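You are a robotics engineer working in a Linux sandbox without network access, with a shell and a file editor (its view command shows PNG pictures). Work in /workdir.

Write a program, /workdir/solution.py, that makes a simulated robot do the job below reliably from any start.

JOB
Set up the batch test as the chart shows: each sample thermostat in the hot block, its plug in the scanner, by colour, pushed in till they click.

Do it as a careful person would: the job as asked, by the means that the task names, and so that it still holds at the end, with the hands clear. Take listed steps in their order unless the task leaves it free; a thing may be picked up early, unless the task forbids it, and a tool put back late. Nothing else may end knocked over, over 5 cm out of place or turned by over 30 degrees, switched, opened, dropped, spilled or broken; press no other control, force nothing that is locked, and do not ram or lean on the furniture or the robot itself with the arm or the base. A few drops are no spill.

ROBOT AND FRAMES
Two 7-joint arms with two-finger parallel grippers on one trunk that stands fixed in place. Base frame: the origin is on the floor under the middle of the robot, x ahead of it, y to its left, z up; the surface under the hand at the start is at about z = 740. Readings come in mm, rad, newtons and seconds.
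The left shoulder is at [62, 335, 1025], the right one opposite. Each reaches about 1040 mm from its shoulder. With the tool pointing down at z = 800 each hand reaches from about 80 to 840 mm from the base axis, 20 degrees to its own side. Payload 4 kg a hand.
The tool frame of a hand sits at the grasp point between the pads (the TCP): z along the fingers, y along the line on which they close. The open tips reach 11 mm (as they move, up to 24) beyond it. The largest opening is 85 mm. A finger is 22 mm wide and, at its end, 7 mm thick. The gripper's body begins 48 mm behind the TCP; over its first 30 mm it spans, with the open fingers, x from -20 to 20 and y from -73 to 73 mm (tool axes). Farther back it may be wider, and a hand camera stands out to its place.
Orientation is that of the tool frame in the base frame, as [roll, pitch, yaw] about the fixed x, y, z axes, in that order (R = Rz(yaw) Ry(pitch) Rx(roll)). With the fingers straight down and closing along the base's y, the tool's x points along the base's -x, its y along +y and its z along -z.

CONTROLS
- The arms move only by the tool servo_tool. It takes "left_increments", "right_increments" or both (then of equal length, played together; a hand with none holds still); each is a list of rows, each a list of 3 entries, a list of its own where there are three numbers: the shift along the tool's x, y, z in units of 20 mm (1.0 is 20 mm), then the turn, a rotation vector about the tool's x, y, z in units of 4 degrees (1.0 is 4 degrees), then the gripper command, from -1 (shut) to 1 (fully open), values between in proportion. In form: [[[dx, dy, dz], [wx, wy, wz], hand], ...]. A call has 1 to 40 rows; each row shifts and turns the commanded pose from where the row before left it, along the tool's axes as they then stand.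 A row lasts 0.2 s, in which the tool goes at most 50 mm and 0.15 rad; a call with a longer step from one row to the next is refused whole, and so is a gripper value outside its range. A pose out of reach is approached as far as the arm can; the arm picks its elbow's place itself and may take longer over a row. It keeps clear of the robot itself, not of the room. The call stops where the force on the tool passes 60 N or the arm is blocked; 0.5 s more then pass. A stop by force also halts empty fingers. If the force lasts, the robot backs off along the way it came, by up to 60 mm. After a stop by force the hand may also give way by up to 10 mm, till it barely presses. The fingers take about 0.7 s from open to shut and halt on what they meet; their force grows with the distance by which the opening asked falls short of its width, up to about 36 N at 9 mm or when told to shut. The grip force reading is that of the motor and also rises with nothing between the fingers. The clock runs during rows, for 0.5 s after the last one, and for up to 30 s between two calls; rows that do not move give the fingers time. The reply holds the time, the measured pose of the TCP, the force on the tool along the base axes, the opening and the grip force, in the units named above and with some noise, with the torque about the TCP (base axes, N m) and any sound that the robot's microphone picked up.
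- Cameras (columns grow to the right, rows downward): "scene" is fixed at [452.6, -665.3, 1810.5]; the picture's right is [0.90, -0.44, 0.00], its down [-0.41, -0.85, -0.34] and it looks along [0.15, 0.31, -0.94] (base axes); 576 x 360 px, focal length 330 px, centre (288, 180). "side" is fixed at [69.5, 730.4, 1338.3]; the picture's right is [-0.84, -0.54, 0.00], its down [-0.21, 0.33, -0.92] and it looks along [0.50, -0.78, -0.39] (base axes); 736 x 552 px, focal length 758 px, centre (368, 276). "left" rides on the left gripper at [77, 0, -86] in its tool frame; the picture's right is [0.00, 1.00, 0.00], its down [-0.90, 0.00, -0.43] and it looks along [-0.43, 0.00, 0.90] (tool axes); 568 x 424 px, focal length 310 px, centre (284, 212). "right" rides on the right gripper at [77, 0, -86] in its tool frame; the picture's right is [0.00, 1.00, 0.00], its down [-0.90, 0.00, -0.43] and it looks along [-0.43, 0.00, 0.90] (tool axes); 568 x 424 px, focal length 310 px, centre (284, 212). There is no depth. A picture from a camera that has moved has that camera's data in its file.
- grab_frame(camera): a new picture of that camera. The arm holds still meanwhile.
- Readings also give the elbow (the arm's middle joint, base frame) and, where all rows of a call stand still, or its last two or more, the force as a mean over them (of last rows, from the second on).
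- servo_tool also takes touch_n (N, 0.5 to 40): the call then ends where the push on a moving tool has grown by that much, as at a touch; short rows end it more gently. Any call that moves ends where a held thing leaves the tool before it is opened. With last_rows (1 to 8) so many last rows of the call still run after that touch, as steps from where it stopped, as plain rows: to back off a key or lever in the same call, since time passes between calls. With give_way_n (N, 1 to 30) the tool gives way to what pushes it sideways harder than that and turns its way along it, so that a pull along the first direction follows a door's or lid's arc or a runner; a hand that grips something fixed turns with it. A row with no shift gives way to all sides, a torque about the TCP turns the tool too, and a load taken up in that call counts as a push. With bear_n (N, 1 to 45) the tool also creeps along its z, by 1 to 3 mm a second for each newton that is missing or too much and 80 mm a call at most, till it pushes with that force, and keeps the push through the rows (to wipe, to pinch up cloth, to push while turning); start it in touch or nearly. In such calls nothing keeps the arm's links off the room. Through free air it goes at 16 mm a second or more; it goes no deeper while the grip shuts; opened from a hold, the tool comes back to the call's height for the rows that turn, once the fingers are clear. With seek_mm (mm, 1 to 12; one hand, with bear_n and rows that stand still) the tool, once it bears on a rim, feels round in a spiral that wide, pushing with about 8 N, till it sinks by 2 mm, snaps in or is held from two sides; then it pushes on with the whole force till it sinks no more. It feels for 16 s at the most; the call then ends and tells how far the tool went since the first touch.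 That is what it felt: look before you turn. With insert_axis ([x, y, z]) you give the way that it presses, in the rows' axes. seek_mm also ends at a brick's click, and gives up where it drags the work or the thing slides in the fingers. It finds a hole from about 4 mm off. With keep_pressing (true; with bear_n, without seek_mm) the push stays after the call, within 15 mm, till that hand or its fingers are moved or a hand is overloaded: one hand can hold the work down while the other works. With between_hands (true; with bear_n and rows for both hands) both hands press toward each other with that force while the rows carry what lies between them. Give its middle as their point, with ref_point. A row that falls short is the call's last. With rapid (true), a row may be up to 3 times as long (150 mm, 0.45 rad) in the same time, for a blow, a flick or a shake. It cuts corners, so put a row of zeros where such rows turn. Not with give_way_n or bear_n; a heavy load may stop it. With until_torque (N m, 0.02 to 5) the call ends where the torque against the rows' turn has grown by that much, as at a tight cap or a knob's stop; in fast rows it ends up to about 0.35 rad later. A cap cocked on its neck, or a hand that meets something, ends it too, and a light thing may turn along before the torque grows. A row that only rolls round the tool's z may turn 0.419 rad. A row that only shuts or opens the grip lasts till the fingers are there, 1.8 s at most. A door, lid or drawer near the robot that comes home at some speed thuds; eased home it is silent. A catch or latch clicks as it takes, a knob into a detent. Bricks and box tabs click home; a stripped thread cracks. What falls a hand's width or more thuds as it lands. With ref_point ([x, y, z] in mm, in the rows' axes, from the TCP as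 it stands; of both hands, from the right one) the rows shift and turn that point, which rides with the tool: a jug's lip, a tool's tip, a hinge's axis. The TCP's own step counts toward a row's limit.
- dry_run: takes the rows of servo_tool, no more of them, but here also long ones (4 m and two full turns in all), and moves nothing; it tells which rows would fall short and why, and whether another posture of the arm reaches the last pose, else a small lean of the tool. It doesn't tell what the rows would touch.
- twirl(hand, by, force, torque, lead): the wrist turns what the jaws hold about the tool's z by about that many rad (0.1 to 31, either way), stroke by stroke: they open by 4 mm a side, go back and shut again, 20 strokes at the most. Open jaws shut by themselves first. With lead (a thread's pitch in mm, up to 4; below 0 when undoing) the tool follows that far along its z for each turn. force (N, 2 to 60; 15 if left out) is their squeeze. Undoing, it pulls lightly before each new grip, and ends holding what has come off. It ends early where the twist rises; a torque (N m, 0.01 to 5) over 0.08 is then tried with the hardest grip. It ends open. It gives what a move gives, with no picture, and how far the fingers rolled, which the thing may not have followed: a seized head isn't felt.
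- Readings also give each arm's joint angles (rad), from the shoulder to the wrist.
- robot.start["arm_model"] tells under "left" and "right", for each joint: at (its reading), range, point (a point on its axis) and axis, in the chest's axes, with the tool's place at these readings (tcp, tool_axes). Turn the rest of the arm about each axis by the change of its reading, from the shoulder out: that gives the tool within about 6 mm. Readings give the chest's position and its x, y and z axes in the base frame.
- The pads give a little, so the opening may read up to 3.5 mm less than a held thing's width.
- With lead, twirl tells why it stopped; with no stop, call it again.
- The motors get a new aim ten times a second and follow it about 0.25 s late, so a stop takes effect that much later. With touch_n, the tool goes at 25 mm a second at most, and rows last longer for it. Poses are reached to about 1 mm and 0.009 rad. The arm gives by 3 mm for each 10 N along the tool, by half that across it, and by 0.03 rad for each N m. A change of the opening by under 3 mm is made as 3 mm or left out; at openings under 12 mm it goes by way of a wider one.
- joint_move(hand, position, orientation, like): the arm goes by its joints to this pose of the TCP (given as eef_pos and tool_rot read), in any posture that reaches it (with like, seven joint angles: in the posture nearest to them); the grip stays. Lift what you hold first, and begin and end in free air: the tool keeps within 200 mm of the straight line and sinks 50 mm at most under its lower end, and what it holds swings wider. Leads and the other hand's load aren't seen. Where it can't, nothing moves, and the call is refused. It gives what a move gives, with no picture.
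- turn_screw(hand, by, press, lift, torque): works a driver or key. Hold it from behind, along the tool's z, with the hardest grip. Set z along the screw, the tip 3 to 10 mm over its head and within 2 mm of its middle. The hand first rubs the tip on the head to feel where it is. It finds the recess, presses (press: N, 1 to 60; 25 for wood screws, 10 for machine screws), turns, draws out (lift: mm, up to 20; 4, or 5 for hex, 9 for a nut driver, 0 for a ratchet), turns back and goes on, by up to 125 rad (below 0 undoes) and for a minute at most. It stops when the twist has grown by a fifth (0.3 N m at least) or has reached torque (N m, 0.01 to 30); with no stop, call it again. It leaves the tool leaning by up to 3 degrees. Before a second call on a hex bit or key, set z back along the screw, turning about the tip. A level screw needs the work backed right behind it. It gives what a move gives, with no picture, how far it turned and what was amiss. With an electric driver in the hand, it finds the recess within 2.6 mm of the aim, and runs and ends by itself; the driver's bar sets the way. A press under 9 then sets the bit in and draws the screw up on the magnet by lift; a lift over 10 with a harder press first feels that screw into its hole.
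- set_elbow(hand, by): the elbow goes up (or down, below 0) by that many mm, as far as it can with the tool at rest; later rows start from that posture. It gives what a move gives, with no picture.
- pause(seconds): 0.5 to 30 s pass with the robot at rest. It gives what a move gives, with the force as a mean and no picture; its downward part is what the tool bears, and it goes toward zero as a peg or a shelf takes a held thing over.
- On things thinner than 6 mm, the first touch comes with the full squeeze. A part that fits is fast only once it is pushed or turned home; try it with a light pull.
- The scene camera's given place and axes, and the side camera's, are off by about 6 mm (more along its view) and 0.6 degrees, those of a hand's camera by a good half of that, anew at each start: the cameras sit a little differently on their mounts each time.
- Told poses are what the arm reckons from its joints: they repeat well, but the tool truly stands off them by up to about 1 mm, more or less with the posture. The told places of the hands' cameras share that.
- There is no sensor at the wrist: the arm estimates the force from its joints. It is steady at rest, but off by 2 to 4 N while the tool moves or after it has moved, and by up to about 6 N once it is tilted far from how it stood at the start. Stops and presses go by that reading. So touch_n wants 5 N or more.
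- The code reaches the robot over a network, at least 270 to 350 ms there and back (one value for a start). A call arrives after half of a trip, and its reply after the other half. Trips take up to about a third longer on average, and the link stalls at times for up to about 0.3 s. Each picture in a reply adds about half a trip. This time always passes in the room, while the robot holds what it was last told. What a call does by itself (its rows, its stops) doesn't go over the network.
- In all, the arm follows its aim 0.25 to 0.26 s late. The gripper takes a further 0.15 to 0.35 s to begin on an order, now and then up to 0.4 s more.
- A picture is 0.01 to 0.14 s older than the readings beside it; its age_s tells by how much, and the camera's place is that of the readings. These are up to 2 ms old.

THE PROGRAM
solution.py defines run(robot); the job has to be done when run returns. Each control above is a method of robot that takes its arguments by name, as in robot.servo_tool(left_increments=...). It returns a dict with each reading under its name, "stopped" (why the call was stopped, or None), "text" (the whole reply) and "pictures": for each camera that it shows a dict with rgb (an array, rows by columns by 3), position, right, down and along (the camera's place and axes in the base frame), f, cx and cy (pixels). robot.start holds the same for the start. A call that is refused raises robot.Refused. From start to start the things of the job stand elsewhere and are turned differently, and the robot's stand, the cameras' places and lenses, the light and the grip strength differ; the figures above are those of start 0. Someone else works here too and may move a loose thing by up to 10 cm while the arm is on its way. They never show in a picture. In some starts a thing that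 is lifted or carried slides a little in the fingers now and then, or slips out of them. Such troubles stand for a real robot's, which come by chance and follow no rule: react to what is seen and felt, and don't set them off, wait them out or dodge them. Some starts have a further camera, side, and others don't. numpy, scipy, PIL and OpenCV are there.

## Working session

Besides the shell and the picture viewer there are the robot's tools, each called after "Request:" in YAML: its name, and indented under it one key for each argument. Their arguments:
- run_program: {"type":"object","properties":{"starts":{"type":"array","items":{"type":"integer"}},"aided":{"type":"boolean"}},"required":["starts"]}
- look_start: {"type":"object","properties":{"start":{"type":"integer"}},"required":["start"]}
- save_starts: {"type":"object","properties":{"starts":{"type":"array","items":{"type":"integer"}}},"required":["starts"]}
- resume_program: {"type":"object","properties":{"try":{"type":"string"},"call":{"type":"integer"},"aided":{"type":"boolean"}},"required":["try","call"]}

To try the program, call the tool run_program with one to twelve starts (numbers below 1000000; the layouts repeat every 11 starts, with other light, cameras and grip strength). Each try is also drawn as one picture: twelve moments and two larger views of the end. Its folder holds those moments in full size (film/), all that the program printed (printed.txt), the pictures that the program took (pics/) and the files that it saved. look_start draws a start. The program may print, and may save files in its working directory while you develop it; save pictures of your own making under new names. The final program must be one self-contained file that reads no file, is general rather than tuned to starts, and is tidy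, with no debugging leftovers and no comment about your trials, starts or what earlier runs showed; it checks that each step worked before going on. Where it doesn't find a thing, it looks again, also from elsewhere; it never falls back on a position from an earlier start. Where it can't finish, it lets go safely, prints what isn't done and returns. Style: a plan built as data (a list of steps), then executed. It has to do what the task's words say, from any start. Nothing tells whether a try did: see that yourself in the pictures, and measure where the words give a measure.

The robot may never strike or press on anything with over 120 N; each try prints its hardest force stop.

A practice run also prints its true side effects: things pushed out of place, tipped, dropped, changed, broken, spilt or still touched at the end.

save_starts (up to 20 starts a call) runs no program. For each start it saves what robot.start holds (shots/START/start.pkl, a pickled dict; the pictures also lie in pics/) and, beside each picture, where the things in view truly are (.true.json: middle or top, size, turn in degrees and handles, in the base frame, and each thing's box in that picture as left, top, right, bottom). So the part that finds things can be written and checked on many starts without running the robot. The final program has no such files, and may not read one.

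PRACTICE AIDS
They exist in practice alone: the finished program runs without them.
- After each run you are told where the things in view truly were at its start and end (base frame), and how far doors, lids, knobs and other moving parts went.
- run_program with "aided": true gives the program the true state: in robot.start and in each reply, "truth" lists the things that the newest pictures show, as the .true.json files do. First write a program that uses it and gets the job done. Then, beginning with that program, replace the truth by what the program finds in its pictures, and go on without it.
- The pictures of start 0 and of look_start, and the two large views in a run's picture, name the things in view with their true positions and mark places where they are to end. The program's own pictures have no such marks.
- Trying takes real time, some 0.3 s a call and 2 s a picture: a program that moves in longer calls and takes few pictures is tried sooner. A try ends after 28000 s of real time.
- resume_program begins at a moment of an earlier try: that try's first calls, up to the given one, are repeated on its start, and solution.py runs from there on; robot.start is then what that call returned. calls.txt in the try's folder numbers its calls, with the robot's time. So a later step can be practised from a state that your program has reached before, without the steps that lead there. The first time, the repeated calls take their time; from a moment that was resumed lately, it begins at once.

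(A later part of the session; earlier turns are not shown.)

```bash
    shapes = [[complex(point) for point in chain]]
    for point in way:
        shape = [complex(point)]
        for follower in shapes[-1][1:]:
            pull = shape[-1] - follower
            shape.append(off_boxes(shape[-1] - pull * LINK / abs(pull)) if abs(pull) > LINK else follower)
        shapes.append(shape)
    return np.array(shapes)


'''
s=s.replace('End = namedtuple("End", "colour kind pose score")','End = namedtuple("End", "name pose score")')
open('src/p2_ends.py','w').write(s)
EOF
cat > src/p4_bench.py <<'EOF'
# ----------------------------------------------------------------------------- what is known of the bench

HOVER = 85.0               # height of the last look above a grasp
CARRY_HEIGHTS = (62.0, 130.0)
DRAW_HEIGHT = 22.0
APPROACH_GAP = 7.0         # between a nose and the panel before it is pushed in
PIVOT = 14.0               # an end gripped askew turns about a point this far behind the front of its body

# The fingers shut at tool; what they then hold has the frame held, which is led along route.
Grip = namedtuple("Grip", "cost tool opening held")
Route = namedtuple("Route", "cost poses chain")
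Move = namedtuple("Move", "hand name grip route home")


def block_distance(points, low, high):
    """Distance of each point from a block that lies along the axes."""
    return np.linalg.norm(np.maximum(np.maximum(np.subtract(low, points), np.subtract(points, high)), 0), axis=-1)


def end_outline(kind):
    """Points on the body, nose and boot of an end."""
    shape = SHAPES[kind]
    body = corners(np.linspace(-shape.length, 0, 6), np.linspace(-0.5, 0.5, 4) * shape.width,
                   np.array([-0.3, 0.5]) * shape.height)
    nose = corners((shape.nose / 2, shape.nose), np.array([-1, 0, 1]) * (8 if kind == "thermostat" else 2), (2,))
    return np.vstack([body, nose, corners((-shape.length - 4, -shape.length - 8), (-2, 2), (2,))])


OUTLINES = {kind: end_outline(kind) for kind in KINDS}


def fingers_at(pose, front, bottom, tilt, width):
    """The tool's pose with the fingers shut to a width about a level frame's x axis.

    Their foremost corners lie at x = front, their lowest ones at z = bottom."""
    rotation = hand_down(yaw_of(pose), tilt)
    tips = apply(pose, (front - 11 * np.cos(tilt), 0, bottom + 11 * np.sin(tilt)))
    return frame(tips - tip_reach(width) * rotation[:, 2], rotation)


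def carried(grip, poses):
    """The tool's poses that bring what it holds to these poses."""
    return [pose @ inverse(grip.held) @ grip.tool for pose in poses]


def nearest(points, others):
    """The least distance between two sets of points of the plan view."""
    return np.abs(np.subtract.outer(np.ravel(points), np.ravel(others))).min(initial=999)


class Bench:
    """Where the boxes, the ends and the cords were last seen."""

    def __init__(self, hot_block):
        self.panels = both_panels(hot_block)
        self.ends, self.plugged, self.courses = {}, set(), {}
        self.cells = np.where(np.vectorize(off_boxes)(PLAN_VIEW) == PLAN_VIEW, UNSEEN, BARE)

    def place(self, point, z=0.0, yaw=0.0):
        """A level frame at a point of the plan view."""
        return self.panels["thermostat"] @ level_frame(point.real, point.imag, z, yaw)

    def point(self, pose, ahead=0.0):
        """A frame's origin, or a point on its x axis, in the plan view."""
        return complex(*apply(inverse(self.panels["thermostat"]) @ pose, (ahead, 0, 0))[:2])

    def heading(self, pose):
        return yaw_of(inverse(self.panels["thermostat"]) @ pose)

    def socket(self, name):
        return socket_frame(self.panels[name[1]], name[1], name[0])

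    def pose_of(self, name):
        """Where an end is, or None if that is not known."""
        return self.socket(name) if name in self.plugged else self.ends[name].pose if name in self.ends else None

    def note(self, picture):
        """Take in a picture; returns the loose ends that it shows well, by name."""
        solids = [box_corners(self.panels[kind], kind, 1.0) for kind in KINDS]
        solids += [end_corners(self.socket(name), name[1]) for name in self.plugged]
        scene = Scene(picture, self.panels["thermostat"], solids)
        found = scene.find_ends([name for name in NAMES if name not in self.plugged])
        found = {name: end for name, end in found.items() if self.room(end.pose[None, :3, 3]) > 0}
        for name, end in list(self.ends.items()):
            if scene.shows(end_corners(end.pose, name[1]), picture.focal):
                del self.ends[name]
        plain = {name: end for name, end in found.items() if scene.shows(end_corners(end.pose, name[1]), picture.focal)}
        for name, end in found.items():
            if end.score + 0.25 * (name in plain) > self.ends.get(name, end._replace(score=0)).score:
                self.ends[name] = end
        seen, cells = scene.cords([*found.values(), *self.ends.values()])
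        self.cells[seen] = cells[seen]
        self.cells[(cells == BARE) & ((GRID[..., 0] < BENCH_FRONT) | (GRID[..., 1] < BENCH_RIGHT))] = UNSEEN
        self.courses.clear()
        return plain

    def foresee(self, name, chain):
        """Take a lead to lie along a chain that begins at the named end, until a picture tells better."""
        index = COLOURS.index(name[0])
        self.cells[self.cells == index] = BARE
        self.cells.flat[cell_at(evenly(chain[2:-2], 600))] = index
        for one, points in ((name, chain), (partner(name), chain[::-1])):
            pose = self.pose_of(one)
            if one not in self.plugged and (pose is None or abs(self.point(pose) - points[0]) > 10):
                self.ends[one] = self.end_along(one, points)
        self.courses.clear()

    def end_along(self, name, chain):
        """The end that a chain begins with, as a guess."""
        return End(name, self.place(chain[0], SHAPES[name[1]].height / 2, np.angle(chain[0] - chain[2])), 0.0)

    def course(self, name):
        """A lead's chain from the named end on, and the colours of the cords that lie across it."""
        if name not in self.courses:
            first, last = sorted((name, partner(name)), key=lambda one: (one not in self.plugged, one not in self.ends))
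            start, goal = self.pose_of(first), self.pose_of(last)
            if start is None:
                raise Trouble("neither end of its lead is to be seen")
            path = follow_cord(self.cells, name[0], self.point(start, -BOOT - 3),
                               None if goal is None else self.point(goal, -BOOT - 3))
            cord = evenly(ndimage.uniform_filter1d(PLAN_VIEW.flat[path], 5, mode="nearest"), LINKS - 3)
            fronts = self.point(start), cord[-1] + BOOT * np.exp(1j * np.angle(cord[-1] - cord[-3])) if goal is None else self.point(goal)
            chain = np.concatenate([evenly([fronts[0], cord[0]], 3)[:2], cord, evenly([cord[-1], fronts[1]], 3)[1:]])
            across = {colour for k, colour in enumerate(COLOURS) if colour != name[0] and np.sum(self.cells.flat[path] == k) > 1}
            self.courses[first], self.courses[last] = (chain, across), (chain[::-1], across)
        return self.courses[name]

    def cords(self, colours):
        """The points of the plan view that have a cord of one of these colours on them."""
        return PLAN_VIEW[np.isin(self.cells, [COLOURS.index(colour) for colour in colours])]

    def middles(self, colour):
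        """The middles of the loose ends that are not of this colour."""
        return np.array([self.point(end.pose, -8) for name, end in self.ends.items() if name[0] != colour])

    def room(self, points):
        """How far the nearest of these points is from a box, the chart or an end that is plugged in."""
        least = np.inf
        for kind, box in BOXES.items():
            local = apply(inverse(self.panels[kind]), points)
            least = min(least, block_distance(local, (0, -box.half_width, 0), (box.depth, box.half_width, BOX_HEIGHT)).min())
            low = local[(local[:, 2] < BOX_HEIGHT) & (local[:, 0] > -70)]
            for name in self.plugged if len(low) else ():
                if name[1] == kind:
                    y, half = socket_frame(np.eye(4), kind, name[0])[1, 3], SHAPES[kind].width / 2
                    least = min(least, block_distance(low, (-BOOT - 2, y - half, 35), (0, y + half, SOCKET_HEIGHT + 6)).min())
        local = apply(inverse(self.panels["thermostat"]), points)
        local[:, 0] -= 0.45 * np.maximum(local[:, 2] - 100, 0)
        return min(least, block_distance(local, (125, -375, 0), (500, 95, 380)).min())

    def hand_room(self, tools, opening):
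        """The least room of the hand in these poses."""
        return min(self.room(apply(tool, hand_points(round(opening)))) for tool in tools)

    def in_sight(self, tool, points):
        """Whether nothing fixed stands between the camera of a hand and these points."""
        camera = apply(tool, CAMERA_MOUNT)
        return self.room(np.vstack([points + (camera - points) * share for share in np.linspace(0.05, 1, 30)])) > 1.5


# ----------------------------------------------------------------------------- choosing moves

class Planner(Bench):
    """Works out how to take each end, which way to carry it, and what that would do to the others."""

    def things_near(self, point, name, own_cord):
        """Points, with weights, on the cords and the other loose ends round a point of the plan view."""
        parts = [(apply(end.pose, OUTLINES[other[1]]), 2.0) for other, end in self.ends.items()
                 if (other != name or not own_cord) and abs(self.point(end.pose) - point) < 90]
        for colour in COLOURS if own_cord else set(COLOURS) - {name[0]}:
            cord = self.cords([colour])
            cord = cord[np.abs(cord - point) < 70]
            heights = np.full(len(cord), 3.2)
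            for other in self.plugged:         # a cord sinks to the bench only some way from its socket
                if other[0] == colour:
                    heights = np.maximum(heights, SOCKET_HEIGHT - 0.4 * np.abs(cord - self.point(self.socket(other), -BOOT)))
            parts.append((apply(self.panels["thermostat"], np.column_stack([cord.real, cord.imag, heights])), 0.25))
        return np.vstack([points for points, _ in parts]), np.concatenate([np.full(len(points), weight) for points, weight in parts])

    @staticmethod
    def clutter(things, tool, opening, width):
        """How much of these things the fingers would meet as they come down and shut to a width."""
        points, weights = things
        x, y, z = apply(inverse(tool), points).T
        depth = tip_reach(opening) - z
        lean = np.maximum(depth, 0) * np.hypot(*tool[:2, 2]) / -tool[2, 2]
        return weights[(x > -12.5) & (x < 12.5 + lean) & (depth > -0.6)
                       & (np.abs(y) > width / 2 - 2) & (np.abs(y) < opening / 2 + 11 + 0.4 * depth)].sum()

    def crossed(self, end):
        """Whether another lead's cord passes over or under an end's body."""
        for colour in set(COLOURS) - {end.name[0]}:
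            local = (self.cords([colour]) - self.point(end.pose, -13)) * np.exp(-1j * self.heading(end.pose))
            sides = local.imag[(np.abs(local.real) < 16) & (np.abs(local.imag) < 18)]
            if min(np.sum(sides > 6), np.sum(sides < -6)) > 3:
                return True
        return False

    def grips(self, end, tilts=(15, 20, 25, 30, 35, 40, 45)):
        """Ways to take an end by its body that keep the hand off the boxes, best first."""
        kind, options = end.name[1], []
        shape, things = SHAPES[kind], self.things_near(self.point(end.pose), end.name, True)
        crossed = 12 * self.crossed(end)
        for swing, tilt, gap in itertools.product((0, 20, -20, 40, -40, 55, -55), tilts, (7, 4)):
            held = end.pose @ level_frame(-PIVOT, 0, 0, np.radians(swing)) @ frame((PIVOT, 0, 0))
            opening = 2 * (np.abs(apply(inverse(held) @ end.pose, OUTLINES[kind])[:, 1]).max() + gap)
            for rise in (0.8, 4.0) if tilt <= 25 else (0.8,):        # the higher grip passes over cords on the bench
                tool = fingers_at(held, -3, rise - shape.height / 2, np.radians(tilt), shape.width)
                if (swing == 0 or tilt <= 35) and self.hand_room([tool], opening) > 4:
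                    cost = abs(tilt - 20) / 5 + (swing != 0) * (4 + abs(swing) / 12) + (7 - gap) / 2 + (rise > 1) * 1.5
                    options.append(Grip(cost + crossed + self.clutter(things, tool, opening, shape.width), tool, opening, held))
        return sorted(options, key=lambda grip: grip.cost)

    def crowding(self, colour, chain):
        """How ill the end that a chain begins with would lie for being taken, from 0 upward."""
        middle = (chain[0] + chain[1]) / 2
        edge = min(middle.real - BENCH_FRONT, middle.imag - BENCH_RIGHT)
        return (ramp(self.room(self.place(middle, 10)[None, :3, 3]), 80, 45) + 2 * ramp(edge, 55, 15)
                + ramp(nearest(middle, self.middles(colour)), 55, 25) + 0.7 * ramp(nearest(middle, chain[6:]), 35, 12)
                + ramp(nearest(middle, self.cords(set(COLOURS) - {colour})), 40, 12))

    def disturbance(self, colour, shapes, heights):
        """How much a part of a lead that is dragged through these shapes would upset the loose things."""
        moving = np.abs(np.diff(shapes, axis=0)) > 3
        grounded = np.arange(shapes.shape[1]) * LINK >= 1.2 * np.reshape(heights, (-1, 1))
        swept = shapes[1:][moving & grounded]
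        cost = sum(ramp(nearest(middle, swept), 18, 8) + ramp(nearest(middle, shapes[-1]), 32, 12)
                   for middle in self.middles(colour))
        trail = shapes[1:, -1][moving[:, -1]]
        return (cost + ramp(nearest(trail, self.middles(colour)), 35, 15)
                + 0.7 * ramp(nearest(trail, self.cords(set(COLOURS) - {colour})), 14, 4))

    def ways_home(self, name, pose):
        """Ways of an end from the bench, along a lane in front of the boxes, to before its socket, as (cost, poses)."""
        start, yaw, socket = self.point(pose), self.heading(pose), self.socket(name)
        goal, middle = self.point(socket), -BOX_SPACING / 2
        outward = 20 * np.sign(start.imag - middle) * (start.real > -30 and abs(start.imag - middle) > 270)
        lanes = (-120, -75, -170) if abs(start.imag - goal.imag) > 150 else (-70, -110)
        for lane, height in itertools.product(lanes, CARRY_HEIGHTS):
            poses = [self.place(start, CARRY_HEIGHTS[0], yaw)]
            if start.real > -60 or abs(start.imag - goal.imag) > 150:
                aside = complex(lane, start.imag + outward)
                poses += [self.place((3 * start + aside) / 4, height, yaw), self.place(aside, height, yaw)]
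            poses += [self.place(goal + lane, height), self.place(goal - 50, CARRY_HEIGHTS[0]),
                      socket @ frame((-SHAPES[name[1]].nose - APPROACH_GAP, 0, 0))]
            doubles_back = start.real > 0          # low over its own cord, it would throw a loop in it
            yield 0.05 * lanes.index(lane) + 0.2 * (doubles_back != (height > CARRY_HEIGHTS[0])), poses

    def routes_home(self, name):
        """The ways home of a loose end, the one that does least harm first."""
        colour, pose, chain = name[0], self.ends[name].pose, self.course(name)[0]
        routes = []
        for cost, poses in self.ways_home(name, pose):
            way = between([pose] + poses + [self.socket(name)], 15, 0.4)
            shapes = drag(chain[2:], [self.point(step, -BOOT) for step in way])
            cost += self.disturbance(colour, shapes, [step[2, 3] - pose[2, 3] for step in way])
            after = np.concatenate([self.point(self.socket(name)) - np.array([0, LINK]), shapes[-1]])
            trailed = abs(after[-1] - chain[-1])
            if partner(name) in self.plugged:
                cost += np.abs(shapes[:, -1] - chain[-1]).max() / 30
            else:
                cost += 0.7 * ramp(nearest(after[-1], after[:-7]), 32, 12)
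                cost += trailed / 300 + ramp(trailed, 15, 50) * self.crowding(colour, after[::-1])
            routes.append(Route(cost, poses, after))
        return sorted(routes, key=lambda route: route.cost)

    def reaches(self, hand, grip, poses):
        """Whether a hand can come down for a grip and lead what it holds through these poses."""
        return in_reach(hand, [shifted(grip.tool, (0, 0, HOVER + 40)), grip.tool] + carried(grip, poses))

    def move_home(self, name, hands):
        """The best way to carry a loose end to its socket, or None."""
        beyond = self.socket(name) @ frame((12, 0, 0))
        options = itertools.product(self.grips(self.ends[name]), self.routes_home(name), hands)
        for grip, route, hand in sorted(options, key=lambda o: o[0].cost + 6 * o[1].cost + 2 * hands.index(o[2])):
            if self.reaches(hand, grip, route.poses + [beyond]):
                return Move(hand, name, grip, route, True)
        return None

    def pinches(self, name, chain, link):
        """Ways to pinch a lead's cord at a point of its chain, best first."""
        things, options = self.things_near(chain[link], name, False), []
        along = np.angle(chain[link - 1] - chain[link + 1])
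        for swing, flip, tilt in itertools.product((0, 25, -25, 50, -50), (0, 180), (10, 25, 40)):
            held, opening = self.place(chain[link], 0, along + np.radians(swing + flip)), 24 + abs(swing) / 5
            tool = fingers_at(held, 17, -0.6, np.radians(tilt), 0)
            if self.hand_room([tool], opening) > 4:
                turn = abs(wrap(self.heading(held)))
                options.append(Grip(abs(swing) / 20 + tilt / 25 + turn / 2 + self.clutter(things, tool, opening, 0), tool, opening, held))
        return sorted(options, key=lambda grip: grip.cost)

    def pulls(self, name, chain, link):
        """Ways to pull a pinched point of a lead's chain so that the named end trails to a free place."""
        for x, y in itertools.product((-120, -155, -190, -215), np.arange(-240, 241, 40)):
            goal = complex(x, chain[link].imag + y)
            way = evenly([chain[link], goal], int(abs(goal - chain[link]) / 15) + 2)[1:]
            ahead, behind = drag(chain[link::-1], way), drag(chain[link:], way)
            after = np.concatenate([ahead[-1, ::-1], behind[-1, 1:]])
            trailed = abs(after[-1] - chain[-1])
            taut = partner(name) in self.plugged and abs(goal - chain[-3]) > (LINKS - link - 7) * LINK
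            if abs(after[0] - chain[0]) > 35 and not taut and BENCH_RIGHT + 15 < goal.imag < 440:
                cost = len(way) / 25 + link / 20 + abs(np.angle(after[0] - after[2])) / 4 + 1.5 * self.crowding(name[0], after)
                cost += self.disturbance(name[0], ahead, 0) + self.disturbance(name[0], behind, 0)
                cost += ramp(trailed, 15, 50) * self.crowding(name[0], after[::-1])
                yield cost, goal - chain[link], after

    def move_by_cord(self, name, hands):
        """The best way to draw an end by its cord to where a hand can take it, or None."""
        chain, options = self.course(name)[0], []
        for link in range(4, 16):
            pinches = [grip for grip in self.pinches(name, chain, link) if grip.cost < 8
                       and any(self.reaches(hand, grip, []) for hand in hands)]
            on_bench = chain[link].real > BENCH_FRONT + 10 and chain[link].imag > BENCH_RIGHT + 10
            if pinches and on_bench and nearest(chain[link], self.cords([name[0]])) < 3:
                options += [(cost + pinches[0].cost / 5, pull, after, pinches) for cost, pull, after in self.pulls(name, chain, link)]
        for cost, pull, after, pinches in sorted(options, key=lambda option: option[0])[:120]:
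            end = self.end_along(name, after)
            later = itertools.product(hands, (20, 35), self.ways_home(name, end.pose))
            if not any(self.reaches(hand, Grip(0, fingers_at(end.pose, -3, -4, np.radians(tilt), 18), 0, end.pose), poses)
                       for hand, tilt, (_, poses) in later):
                continue
            offset = self.panels["thermostat"][:3, :2] @ (pull.real, pull.imag)
            for grip, hand in itertools.product(pinches[:6], hands):
                poses = [shifted(grip.held, share * offset + (0, 0, z)) for share, z in ((0, DRAW_HEIGHT), (1, DRAW_HEIGHT), (1, 4))]
                if self.reaches(hand, grip, poses) and self.hand_room(between(carried(grip, poses), 30, 1), grip.opening) > 4:
                    return Move(hand, name, grip, Route(cost, poses, after), False)
        return None

    def next_move(self, name, hands, patience):
        """Carry the end home if a grip costs no more than patience; else first draw it to a better place."""
        home = self.move_home(name, hands) if name in self.ends else None
        if home is not None and home.grip.cost <= patience:
            return home
        return self.move_by_cord(name, hands) or home

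    def awkwardness(self, name):
        """How ill it suits to plug in the named end next."""
        if name not in self.ends:
            return 0.0 if name in self.plugged else 1.5
        chain, across = self.course(name)
        on_top = across | {other[0] for other, end in self.ends.items()
                           if other[0] != name[0] and nearest(self.point(end.pose, -10), evenly(chain, 150)) < 9}
        cost = self.routes_home(name)[0].cost + 1.5 * sum(any((colour, kind) in self.ends for kind in KINDS) for colour in on_top)
        cost += min([grip.cost for grip in self.grips(self.ends[name], (15, 30))] + [12]) / 25
        goal = self.point(self.socket(name))
        blocked = [nearest(self.point(end.pose, -10), goal - np.array([20, 45, 70])) for other, end in self.ends.items() if other != name]
        cost += 1.5 * np.sum(ramp(np.array(blocked), 75, 25))
        if partner(name) in self.plugged:
            return cost - 0.4
        curls = (goal.imag - chain[-1].imag) * (1 if name[1] == "thermostat" else -1) < 0
        return cost + 0.6 * curls


EOF
cat > src/p5_job.py <<'EOF'
# ----------------------------------------------------------------------------- doing the job

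SAFE_HEIGHT = BENCH_HEIGHT + 150
SURVEY_SPOTS = (-110 - 20j, -110 - 300j, -70 - 530j, 90 - 530j, -70 + 240j, 90 + 250j)
ANY_SIDE = (0, 0.6, -0.6, 1.2, -1.2)
PUSH_LIMIT = 48.0
SEATED = -2.0              # an end that stands farther out of its socket than this is not home
PATIENCE = 13.0


def view_of(target, distance, heading, tilt):
    """The tool's pose from which its camera sees a place just ahead of the fingers."""
    rotation = hand_down(heading, tilt)
    sight = rotation @ rot(1, 0.15) @ CAMERA_LOOK
    return frame(target - distance * sight - rotation @ CAMERA_MOUNT, rotation)


def parking_place(hand):
    side = 1 if hand == "left" else -1
    return frame((330, side * 600, 1060), hand_down(side * 0.4, 0))


class Job:
    """The actions that the plan is made of."""

    def __init__(self, robot):
        self.robot, self.bench = robot, None
        self.arms = {hand: Arm(robot, hand) for hand in HANDS}
        self.mounts = {hand: np.zeros(6) for hand in HANDS}
        self.views, self.calibrated, self.parked, self.working = [], set(), set(), "right"
        self.done, self.patience = set(), dict.fromkeys(NAMES, PATIENCE)

    # ------------------------------------------------------------------ getting about

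    def hands(self):
        """Both hands, the one at work first."""
        return sorted(HANDS, key=lambda hand: hand != self.working)

    def travel(self, hand, pose):
        """Bring an empty hand to a pose, over the top of everything, with the other one out of the way."""
        for other in HANDS:
            if other != hand:
                self.park(other)
        self.parked.discard(hand)
        self.working = hand
        self.fly(self.arms[hand], pose)
        return self.arms[hand]

    def fly(self, arm, pose):
        def raised(low):
            high = shifted(low, (0, 0, max(0, SAFE_HEIGHT - low[2, 3])))
            return [high, shifted(high, -max(0, self.bench.point(low).real) * self.bench.panels["plug"][:3, 0])]

        arm.ask_opening(FULL_OPENING)
        leaving, arriving = raised(arm.aim), raised(pose)[::-1] + [pose]
        short = np.linalg.norm(pose[:2, 3] - arm.aim[:2, 3]) < 60 and self.bench.hand_room(between([arm.aim, pose], 20, 0.2), FULL_OPENING) > 5
        way = [pose] if short else leaving + arriving
        if not arm.can_follow(way) or arm.move(*way):
            arm.move(*raised(arm.aim))
            arm.swing_to(arriving[0] if in_reach(arm.hand, arriving[:1]) else arriving[1])
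            stopped = arm.move(*arriving[1:])
            if stopped:
                raise Trouble(f"the {arm.hand} hand did not get to its place: {stopped}")

    def park(self, hand):
        if hand not in self.parked:
            if self.bench is None:
                self.arms[hand].swing_to(parking_place(hand))
            else:
                self.fly(self.arms[hand], parking_place(hand))
            self.parked.add(hand)

    def stand_clear(self):
        for hand in HANDS:
            self.park(hand)

    # ------------------------------------------------------------------ looking

    def find_boxes(self):
        """Place the boxes roughly from whichever cameras show them, then closely with a hand's camera."""
        self.stand_clear()
        cameras = self.robot.start["pictures"]
        pictures = [Picture(data) for data in cameras.values()]
        pictures += [Picture(self.robot.grab_frame(camera=camera)["pictures"][camera]) for camera in cameras if camera not in HANDS]
        for _, hot_block in guess_station(pictures):
            self.bench, self.views = Planner(hot_block), []
            try:
                return self.calibrate(min(HANDS, key=lambda hand: np.linalg.norm(self.bench.panels["plug"][:3, 3] - SHOULDERS[hand])))
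            except Trouble:
                self.stand_clear()
        raise Trouble("the hot block and the scanner are not to be seen")

    def calibrate(self, hand):
        """Measure the boxes' places, and how the hand's camera sits, from several sides."""
        if hand in self.calibrated:
            return
        bench = self.bench
        kinds = sorted(KINDS, key=lambda kind: np.linalg.norm(bench.panels[kind][:3, 3] - SHOULDERS[hand]))
        for kind in kinds[:1] if self.calibrated else kinds:
            panel = bench.panels[kind]
            for swing, tilts in ((55, (30, 45)), (20, (55, 45)), (-20, (55, 45)), (-55, (30, 45)), (0, (15, 25, 35))):
                poses = [view_of(apply(panel, (0, y, 80)), 200, yaw_of(panel) + np.radians(swing), np.radians(tilt))
                         for y in (0, 50, -50) for tilt in tilts]
                pose = next((pose for pose in poses if in_reach(hand, [pose])), None)
                if pose is not None and (kind == kinds[0] or abs(swing) == 20):
                    self.views.append((hand, self.travel(hand, pose).picture()))
        panels, mounts = bench.panels, self.mounts
        for search in (16, 6, 3):
            panels, mounts, marks, misfit = adjust_station(self.views, panels, mounts, search)
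        print(" calibration", hand, marks, round(misfit, 2), np.round(mounts[hand], 1), [np.round([*panel[:3, 3], np.degrees(yaw_of(panel))], 2) for panel in panels.values()])  # dev
        if misfit > 0.8 or min(marks.values()) < 8:
            raise Trouble("the labels of the boxes are not where they were expected")
        bench.panels, self.mounts = panels, mounts
        self.calibrated.add(hand)

    def picture_from(self, hand, pose):
        self.calibrate(hand)
        return self.travel(hand, pose).picture().correct(self.mounts[hand])

    def picture_of(self, target, distance, swings, tilts, hands):
        """A picture of a place by the first of these hands that can get a clear sight of it, or None."""
        heading = yaw_of(self.bench.panels["thermostat"])
        for hand, tilt, swing in itertools.product(hands, tilts, swings):
            pose = view_of(target, distance, heading + swing, np.radians(tilt))
            if in_reach(hand, [pose]) and self.bench.hand_room([pose], FULL_OPENING) > 15 and self.bench.in_sight(pose, target):
                return self.picture_from(hand, pose)
        return None

    def look_at(self, point, distance, swings=ANY_SIDE, hands=None):
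        """Look down on a point of the plan view; returns the loose ends that are seen well."""
        target = self.bench.place(point)[:3, 3]
        hands = hands or sorted(HANDS, key=lambda hand: np.linalg.norm(target - SHOULDERS[hand]) - 200 * (hand == self.working))
        picture = self.picture_of(target, distance, swings, (20, 30, 10, 40, 50), hands)
        return self.bench.note(picture) if picture else {}

    def survey(self):
        """Map the leads."""
        for spot in SURVEY_SPOTS:
            self.look_at(spot, 300)

    def search(self, name):
        """Look for a loose end: from several sides where its cord leads, then all over the bench."""
        bench = self.bench
        for swings in (ANY_SIDE, (1.0, 1.5), (-1.0, -1.5)):
            if name not in bench.ends and bench.pose_of(partner(name)) is not None:
                tip = off_boxes(bench.course(name)[0][1])
                self.look_at(tip + 10 * np.exp(1j * np.angle(tip - complex(500, -BOX_SPACING / 2))), 250, swings)
        for spot in SURVEY_SPOTS:
            if name not in bench.ends:
                self.look_at(spot, 280)

    def depths(self, kind, colours):
        """How far the ends of these colours stand out of their sockets (below 0), as seen; None for an empty socket."""
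        sockets = {colour: self.bench.socket((colour, kind)) for colour in colours}
        target = np.mean([apply(socket, (-15, 0, 12)) for socket in sockets.values()], axis=0)
        picture = self.picture_of(target, 185, (0, 0.25, -0.25), (30, 25, 35, 40), self.hands())
        if picture is None:
            raise Trouble(f"no hand can look at the {BOXES[kind].name}")
        self.bench.note(picture)
        scene = Scene(picture, self.bench.panels["thermostat"])
        fits = {colour: scene.slide_fit((colour, kind), socket, -13, 3) for colour, socket in sockets.items()}
        print(" depths", kind, {colour: (float(depth), round(float(score), 2)) for colour, (depth, score) in fits.items()})  # dev
        return {colour: depth if score > 0.2 else None for colour, (depth, score) in fits.items()}

    # ------------------------------------------------------------------ handling a lead

    def confirm(self, move, fussy):
        """Look closely at what a move is to grip.  Returns the move brought up to date, or None if it no longer fits."""
        bench, name, grip = self.bench, move.name, move.grip
        hover, was = shifted(grip.tool, (0, 0, HOVER)), bench.ends.get(name)
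        spots = end_corners(was.pose, name[1]) if move.home else apply(grip.held, corners((-8, 8), (-8, 8), (2,)))
        clutter = bench.clutter(bench.things_near(bench.point(grip.held), name, move.home), grip.tool, grip.opening, 13)
        if bench.in_sight(hover, spots):
            seen = bench.note(self.picture_from(move.hand, hover))
        else:
            seen = self.look_at(bench.point(grip.held, -10), 200, ANY_SIDE + (1.8, -1.8), [move.hand])
        if move.home:
            if name not in seen:
                bench.ends.pop(name, None)
                self.look_at(bench.point(was.pose), 280)
                return None
            change = seen[name].pose @ inverse(was.pose)
            if abs(bench.point(seen[name].pose, -PIVOT) - bench.point(was.pose, -PIVOT)) > 12 or abs(yaw_of(change)) > 0.25:
                return None
            grip = grip._replace(tool=change @ grip.tool, held=change @ grip.held)
        elif nearest(bench.point(grip.held), bench.cords([name[0]])) > 4:
            return None
        clutter -= bench.clutter(bench.things_near(bench.point(grip.held), name, move.home), grip.tool, grip.opening, 13)
        if (fussy and clutter < -2) or bench.hand_room([grip.tool], grip.opening) < 2:
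            return None
        return move._replace(grip=grip)

    def line_up(self, name):
        """Choose the next move for an end and hover over it, once a look has confirmed it."""
        for attempt in range(6):
            self.search(name)
            move = self.bench.next_move(name, self.hands(), self.patience[name])
            if move is None:
                raise Trouble("no hand can get at it" if name in self.bench.ends else "it is nowhere to be seen")
            print(" ", name, "plan", move.hand, "home" if move.home else "DRAW", np.round(self.bench.point(move.grip.held)), "heading %.0f" % np.degrees(self.bench.heading(move.grip.held)), "tilt %.0f" % np.degrees(np.arccos(-move.grip.tool[2, 2])), "opening %.0f cost %.1f route %.2f" % (move.grip.opening, move.grip.cost, move.route.cost), np.round([self.bench.point(p) for p in move.route.poses[1:-1]]), "z %.0f" % (move.route.poses[1][2, 3] - 740))  # dev
            move = self.confirm(move, fussy=attempt < 3)
            if move is not None:
                hover = shifted(move.grip.tool, (0, 0, HOVER))
                arm = self.arms[move.hand]
                if np.linalg.norm(arm.aim[:3, 3] - hover[:3, 3]) > 20 or np.linalg.norm(turn_between(arm.aim, hover)) > 0.3:
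                    self.travel(move.hand, hover)
                way = [move.grip.tool] + carried(move.grip, move.route.poses)
                if not arm.can_follow(way):
                    arm.swing_to(hover)
                if arm.can_follow(way):
                    return move
                self.patience[name] -= 7
        raise Trouble("it does not stay in sight and in reach")

    def shut_on(self, arm, grip):
        """Come down from above and shut the fingers."""
        arm.set_opening(grip.opening)
        stopped = arm.move(shifted(grip.tool, (0, 0, 45)), shifted(grip.tool, (0, 0, 16)), step=15)
        if not stopped:
            arm.move(grip.tool, step=4, touch_n=8)
        if arm.pose[2, 3] > grip.tool[2, 3] + 2.5:
            raise Trouble("the fingers met something on the way down")
        arm.set_opening(0)

    def let_go(self, arm, opening):
        """Open the fingers and draw them back and up."""
        arm.set_opening(opening)
        back = arm.aim @ frame((0, 0, -15))
        arm.move(back, shifted(back, (0, 0, 60)), step=15)

    def draw(self, move):
        """Pinch the cord and pull it, so that the end trails to a free place."""
        arm = self.arms[move.hand]
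        try:
            self.shut_on(arm, move.grip)
            if arm.opening > 7:
                raise Trouble(f"the fingers shut to {arm.opening:.1f} mm on its cord")
            stopped = arm.move(*carried(move.grip, move.route.poses), step=12)
            print("  drawn", stopped, arm.opening, arm.force)  # dev
        finally:
            self.let_go(arm, max(arm.opening + 8, 22))
        self.bench.foresee(move.name, move.route.chain)
        self.look_at(move.route.chain[2], 280)
        if stopped:
            raise Trouble(f"drawing its cord: {stopped}")

    def pick_up(self, move):
        """Grip an end and lift it.  Returns the grip as it came out."""
        arm, grip, shape = self.arms[move.hand], move.grip, SHAPES[move.name[1]]
        self.shut_on(arm, grip)
        if not shape.width - 2.7 < arm.opening < shape.width + 1.5:
            raise Trouble(f"the fingers shut to {arm.opening:.1f} mm on it")
        aside = (inverse(arm.pose) @ grip.held)[1, 3]
        grip = grip._replace(tool=shifted(arm.pose, aside * arm.pose[:3, 1]))
        stopped = arm.move(*carried(grip, move.route.poses[:1]), step=20)
        if stopped:
            raise Trouble(f"lifting it: {stopped}")
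        scene = Scene(arm.picture().correct(self.mounts[move.hand]), self.bench.panels["thermostat"])
        ahead, score = scene.slide_fit(move.name, arm.pose @ inverse(grip.tool) @ grip.held, -12, 12)
        print("  in hand", ahead, round(score, 2), arm.opening)  # dev
        return grip._replace(held=grip.held @ frame((ahead, 0, 0))) if score > 0.1 and abs(ahead) > 1.5 else grip

    def press(self, arm, axis, home, rim):
        """Push toward the tool's pose home, in short steps that give way sideways, till it clicks or goes no farther.

        Returns how far the tool got past home (below 0: short of it)."""
        for _ in range(22):
            depth, force = axis[:3, 0] @ (arm.pose[:3, 3] - home[:3, 3]), axis[:3, :3].T @ arm.force
            print("   push", np.round(axis[:3, :3].T @ (arm.pose[:3, 3] - home[:3, 3]), 1), np.round(force, 1), arm.opening, arm.clicked)  # dev
            if arm.clicked or depth > 3 or -force[0] > (20 if depth < rim else PUSH_LIMIT):
                break
            ease = np.sign(force[1:]) * np.maximum(np.abs(force[1:]) - 2, 0) / 5
            arm.move(shifted(arm.aim, axis[:3, :3] @ (3, *np.clip(ease, -1.5, 1.5))), step=2, loaded=True)
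        arm.move(arm.pose, step=5, loaded=True)
        return depth

    def insert(self, arm, name, grip):
        """Push the held end into its socket, feeling for the socket if the nose meets its rim."""
        socket, nose = self.bench.socket(name), SHAPES[name[1]].nose
        home, = carried(grip, [socket @ frame((0, 0, 0.3))])
        arm.clicked = False
        arm.move(shifted(home, -(nose + 2) * socket[:3, 0]), step=3)
        arm.move(shifted(home, -(nose - 4) * socket[:3, 0]), step=2, loaded=True)
        if self.press(arm, socket, home, 2.5 - nose) < 2.5 - nose and not arm.clicked:
            arm.seek(socket[:3, 0])
            if socket[:3, 0] @ (arm.pose[:3, 3] - home[:3, 3]) < 4 - nose and not arm.clicked:
                raise Trouble("its nose did not find the socket")

    def put_down(self, arm, grip):
        """Lay whatever the fingers hold on the bench, away from the panels."""
        pose = arm.pose @ inverse(grip.tool) @ grip.held
        point, height = self.bench.point(pose), pose[2, 3] - BENCH_HEIGHT
        if arm.opening > 6 and height > 15:
            if off_boxes(point + 90) != point + 90 and point.real < 15:
                point = complex(-120, point.imag)
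            arm.move(*carried(grip, [self.bench.place(point, z, self.bench.heading(pose)) for z in (height, 22)]), step=15)
            arm.move(shifted(arm.aim, (0, 0, -15)), step=4, touch_n=6)
        return point

    def take_home(self, move):
        """Carry an end to its socket and push it in."""
        arm, name, grip = self.arms[move.hand], move.name, move.grip
        try:
            grip = self.pick_up(move)
            stopped = arm.move(*carried(grip, move.route.poses[1:]), step=20, turn=0.1)
            if stopped or arm.opening < 6:
                raise Trouble(f"carrying it: {stopped or 'it slipped out'}")
            arm.picture()  # dev
            self.insert(arm, name, grip)
        except Trouble:
            point = self.put_down(arm, grip)
            self.let_go(arm, max(arm.opening + 8, grip.opening))
            del self.bench.ends[name]
            self.look_at(point, 280)
            raise
        self.let_go(arm, SHAPES[name[1]].width + 10)
        del self.bench.ends[name]
        self.bench.plugged.add(name)
        self.bench.foresee(name, move.route.chain)

    def push_from_behind(self, name, depth):
        """Shut the fingers round the boot of an end that stands in its socket, and push on the back of its body."""
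        socket, shape = self.bench.socket(name), SHAPES[name[1]]
        for hand, tilt in itertools.product(self.hands(), np.radians((20, 30, 40))):
            home = fingers_at(socket, -shape.length, -1 - 22 * np.sin(tilt), tilt, 6)
            start = shifted(home, (depth - 2.5) * socket[:3, 0])
            if in_reach(hand, [shifted(start, (0, 0, HOVER)), start, shifted(home, 15 * socket[:3, 0])]):
                self.calibrate(hand)
                arm = self.travel(hand, shifted(start, (0, 0, HOVER)))
                arm.clicked = False
                arm.set_opening(26)
                if not (arm.move(shifted(start, (0, 0, 25)), step=15) or arm.move(start, step=4, touch_n=8)):
                    arm.set_opening(4)
                    self.press(arm, socket, home, -99)
                self.let_go(arm, 24)
                return
        raise Trouble("no hand can get behind it")

    def plug_in(self, name):
        """Get one end into its socket, so that it is heard to click and seen to be home."""
        bench, (colour, kind) = self.bench, name
        for _ in range(4):
            if name in bench.plugged:
                break
            move = self.line_up(name)
            self.patience[name] += -7 if move.home else 10
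            if move.home:
                self.take_home(move)
            else:
                self.draw(move)
        else:
            raise Trouble("it could not be drawn to where a hand can take it")
        for pushes_left in (2, 1, 0):
            clicked, depth = self.arms[self.working].clicked, self.depths(kind, [colour])[colour]
            if depth is None and not clicked:
                bench.plugged.remove(name)
                raise Trouble("it did not stay in its socket")
            if clicked and (depth is None or depth > SEATED):
                self.done.add(name)
                return
            if pushes_left:
                self.push_from_behind(name, depth)
        raise Trouble("it does not click")

    def inspect(self):
        """See that every end that was plugged in is still home; returns the steps that put the others right."""
        steps = []
        for kind in KINDS:
            for colour, depth in self.depths(kind, COLOURS).items():
                name = (colour, kind)
                if name in self.done and (depth is None or depth < SEATED):
                    depth = self.depths(kind, [colour])[colour]
                    if depth is None or depth < SEATED:
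                        print("INSPECT", name, depth)  # dev
                        self.done.remove(name)
                        steps.append(Step("plug_in", (name,)))
                    if depth is None:
                        self.bench.plugged.remove(name)
        for arm in self.arms.values():
            arm.clicked = False
        return steps


# ----------------------------------------------------------------------------- the plan

Step = namedtuple("Step", "action arguments failures", defaults=((), 0))
ATTEMPTS = 4


def make_plan():
    return ([Step("find_boxes"), Step("survey")]
            + [Step("plug_in", (name,)) for name in NAMES]
            + [Step("inspect"), Step("inspect"), Step("stand_clear")])


def take_next(plan, job):
    """The next step.  The ends may be plugged in in any order, so the least awkward one goes first."""
    free = list(itertools.takewhile(lambda step: step.action == "plug_in", plan))
    step = min(free, key=lambda step: job.bench.awkwardness(*step.arguments) + 0.5 * step.failures, default=plan[0])
    print(" order", [(s.arguments[0][0][0] + s.arguments[0][1][0], round(job.bench.awkwardness(*s.arguments), 2)) for s in free])  # dev
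    plan.remove(step)
    return step


def run(robot):
    job, plan = Job(robot), make_plan()
    while plan:
        step = take_next(plan, job)
        try:
            plan[:0] = getattr(job, step.action)(*step.arguments) or []
        except (Trouble, robot.Refused) as trouble:
            print(f"{step.action} {' '.join(itertools.chain(*step.arguments))}: {trouble}")
            if step.failures + 1 < ATTEMPTS:
                plan.insert(0, step._replace(failures=step.failures + 1))
            elif step.action == "find_boxes":
                plan = plan[-1:]
    missing = [" ".join(name) for name in NAMES if name not in job.done]
    print("Not done: " + ", ".join(missing) if missing else "All twelve ends are plugged in.")
EOF
python3 - <<'EOF'
s=open('/workdir/src/p3_arm.py').read()
s=s.replace('''    def ask_opening(self''','''    def seek(self, direction):
        """Bear along a direction, feeling round for a hole, and push on once it is found."""
        self.read(self.robot.servo_tool(**{f"{self.hand}_increments": self.rows([self.aim] * 3)}, bear_n=25, seek_mm=5,
                                        insert_axis=(self.aim[:3, :3].T @ direction).tolist()))
        self.aim = self.pose

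    def ask_opening(self''')
open('/workdir/src/p3_arm.py','w').write(s)
EOF
cat > build.sh <<'EOF'
#!/bin/sh
cd /workdir && cat src/p*.py > lib.py
if [ "$1" = final ]; then grep -v '# dev$' lib.py > solution.py; else cat lib.py dev_tail.py $1 > solution.py; fi
EOF
./build.sh && python3 -c "import lib"
```

```text
(no output)
```

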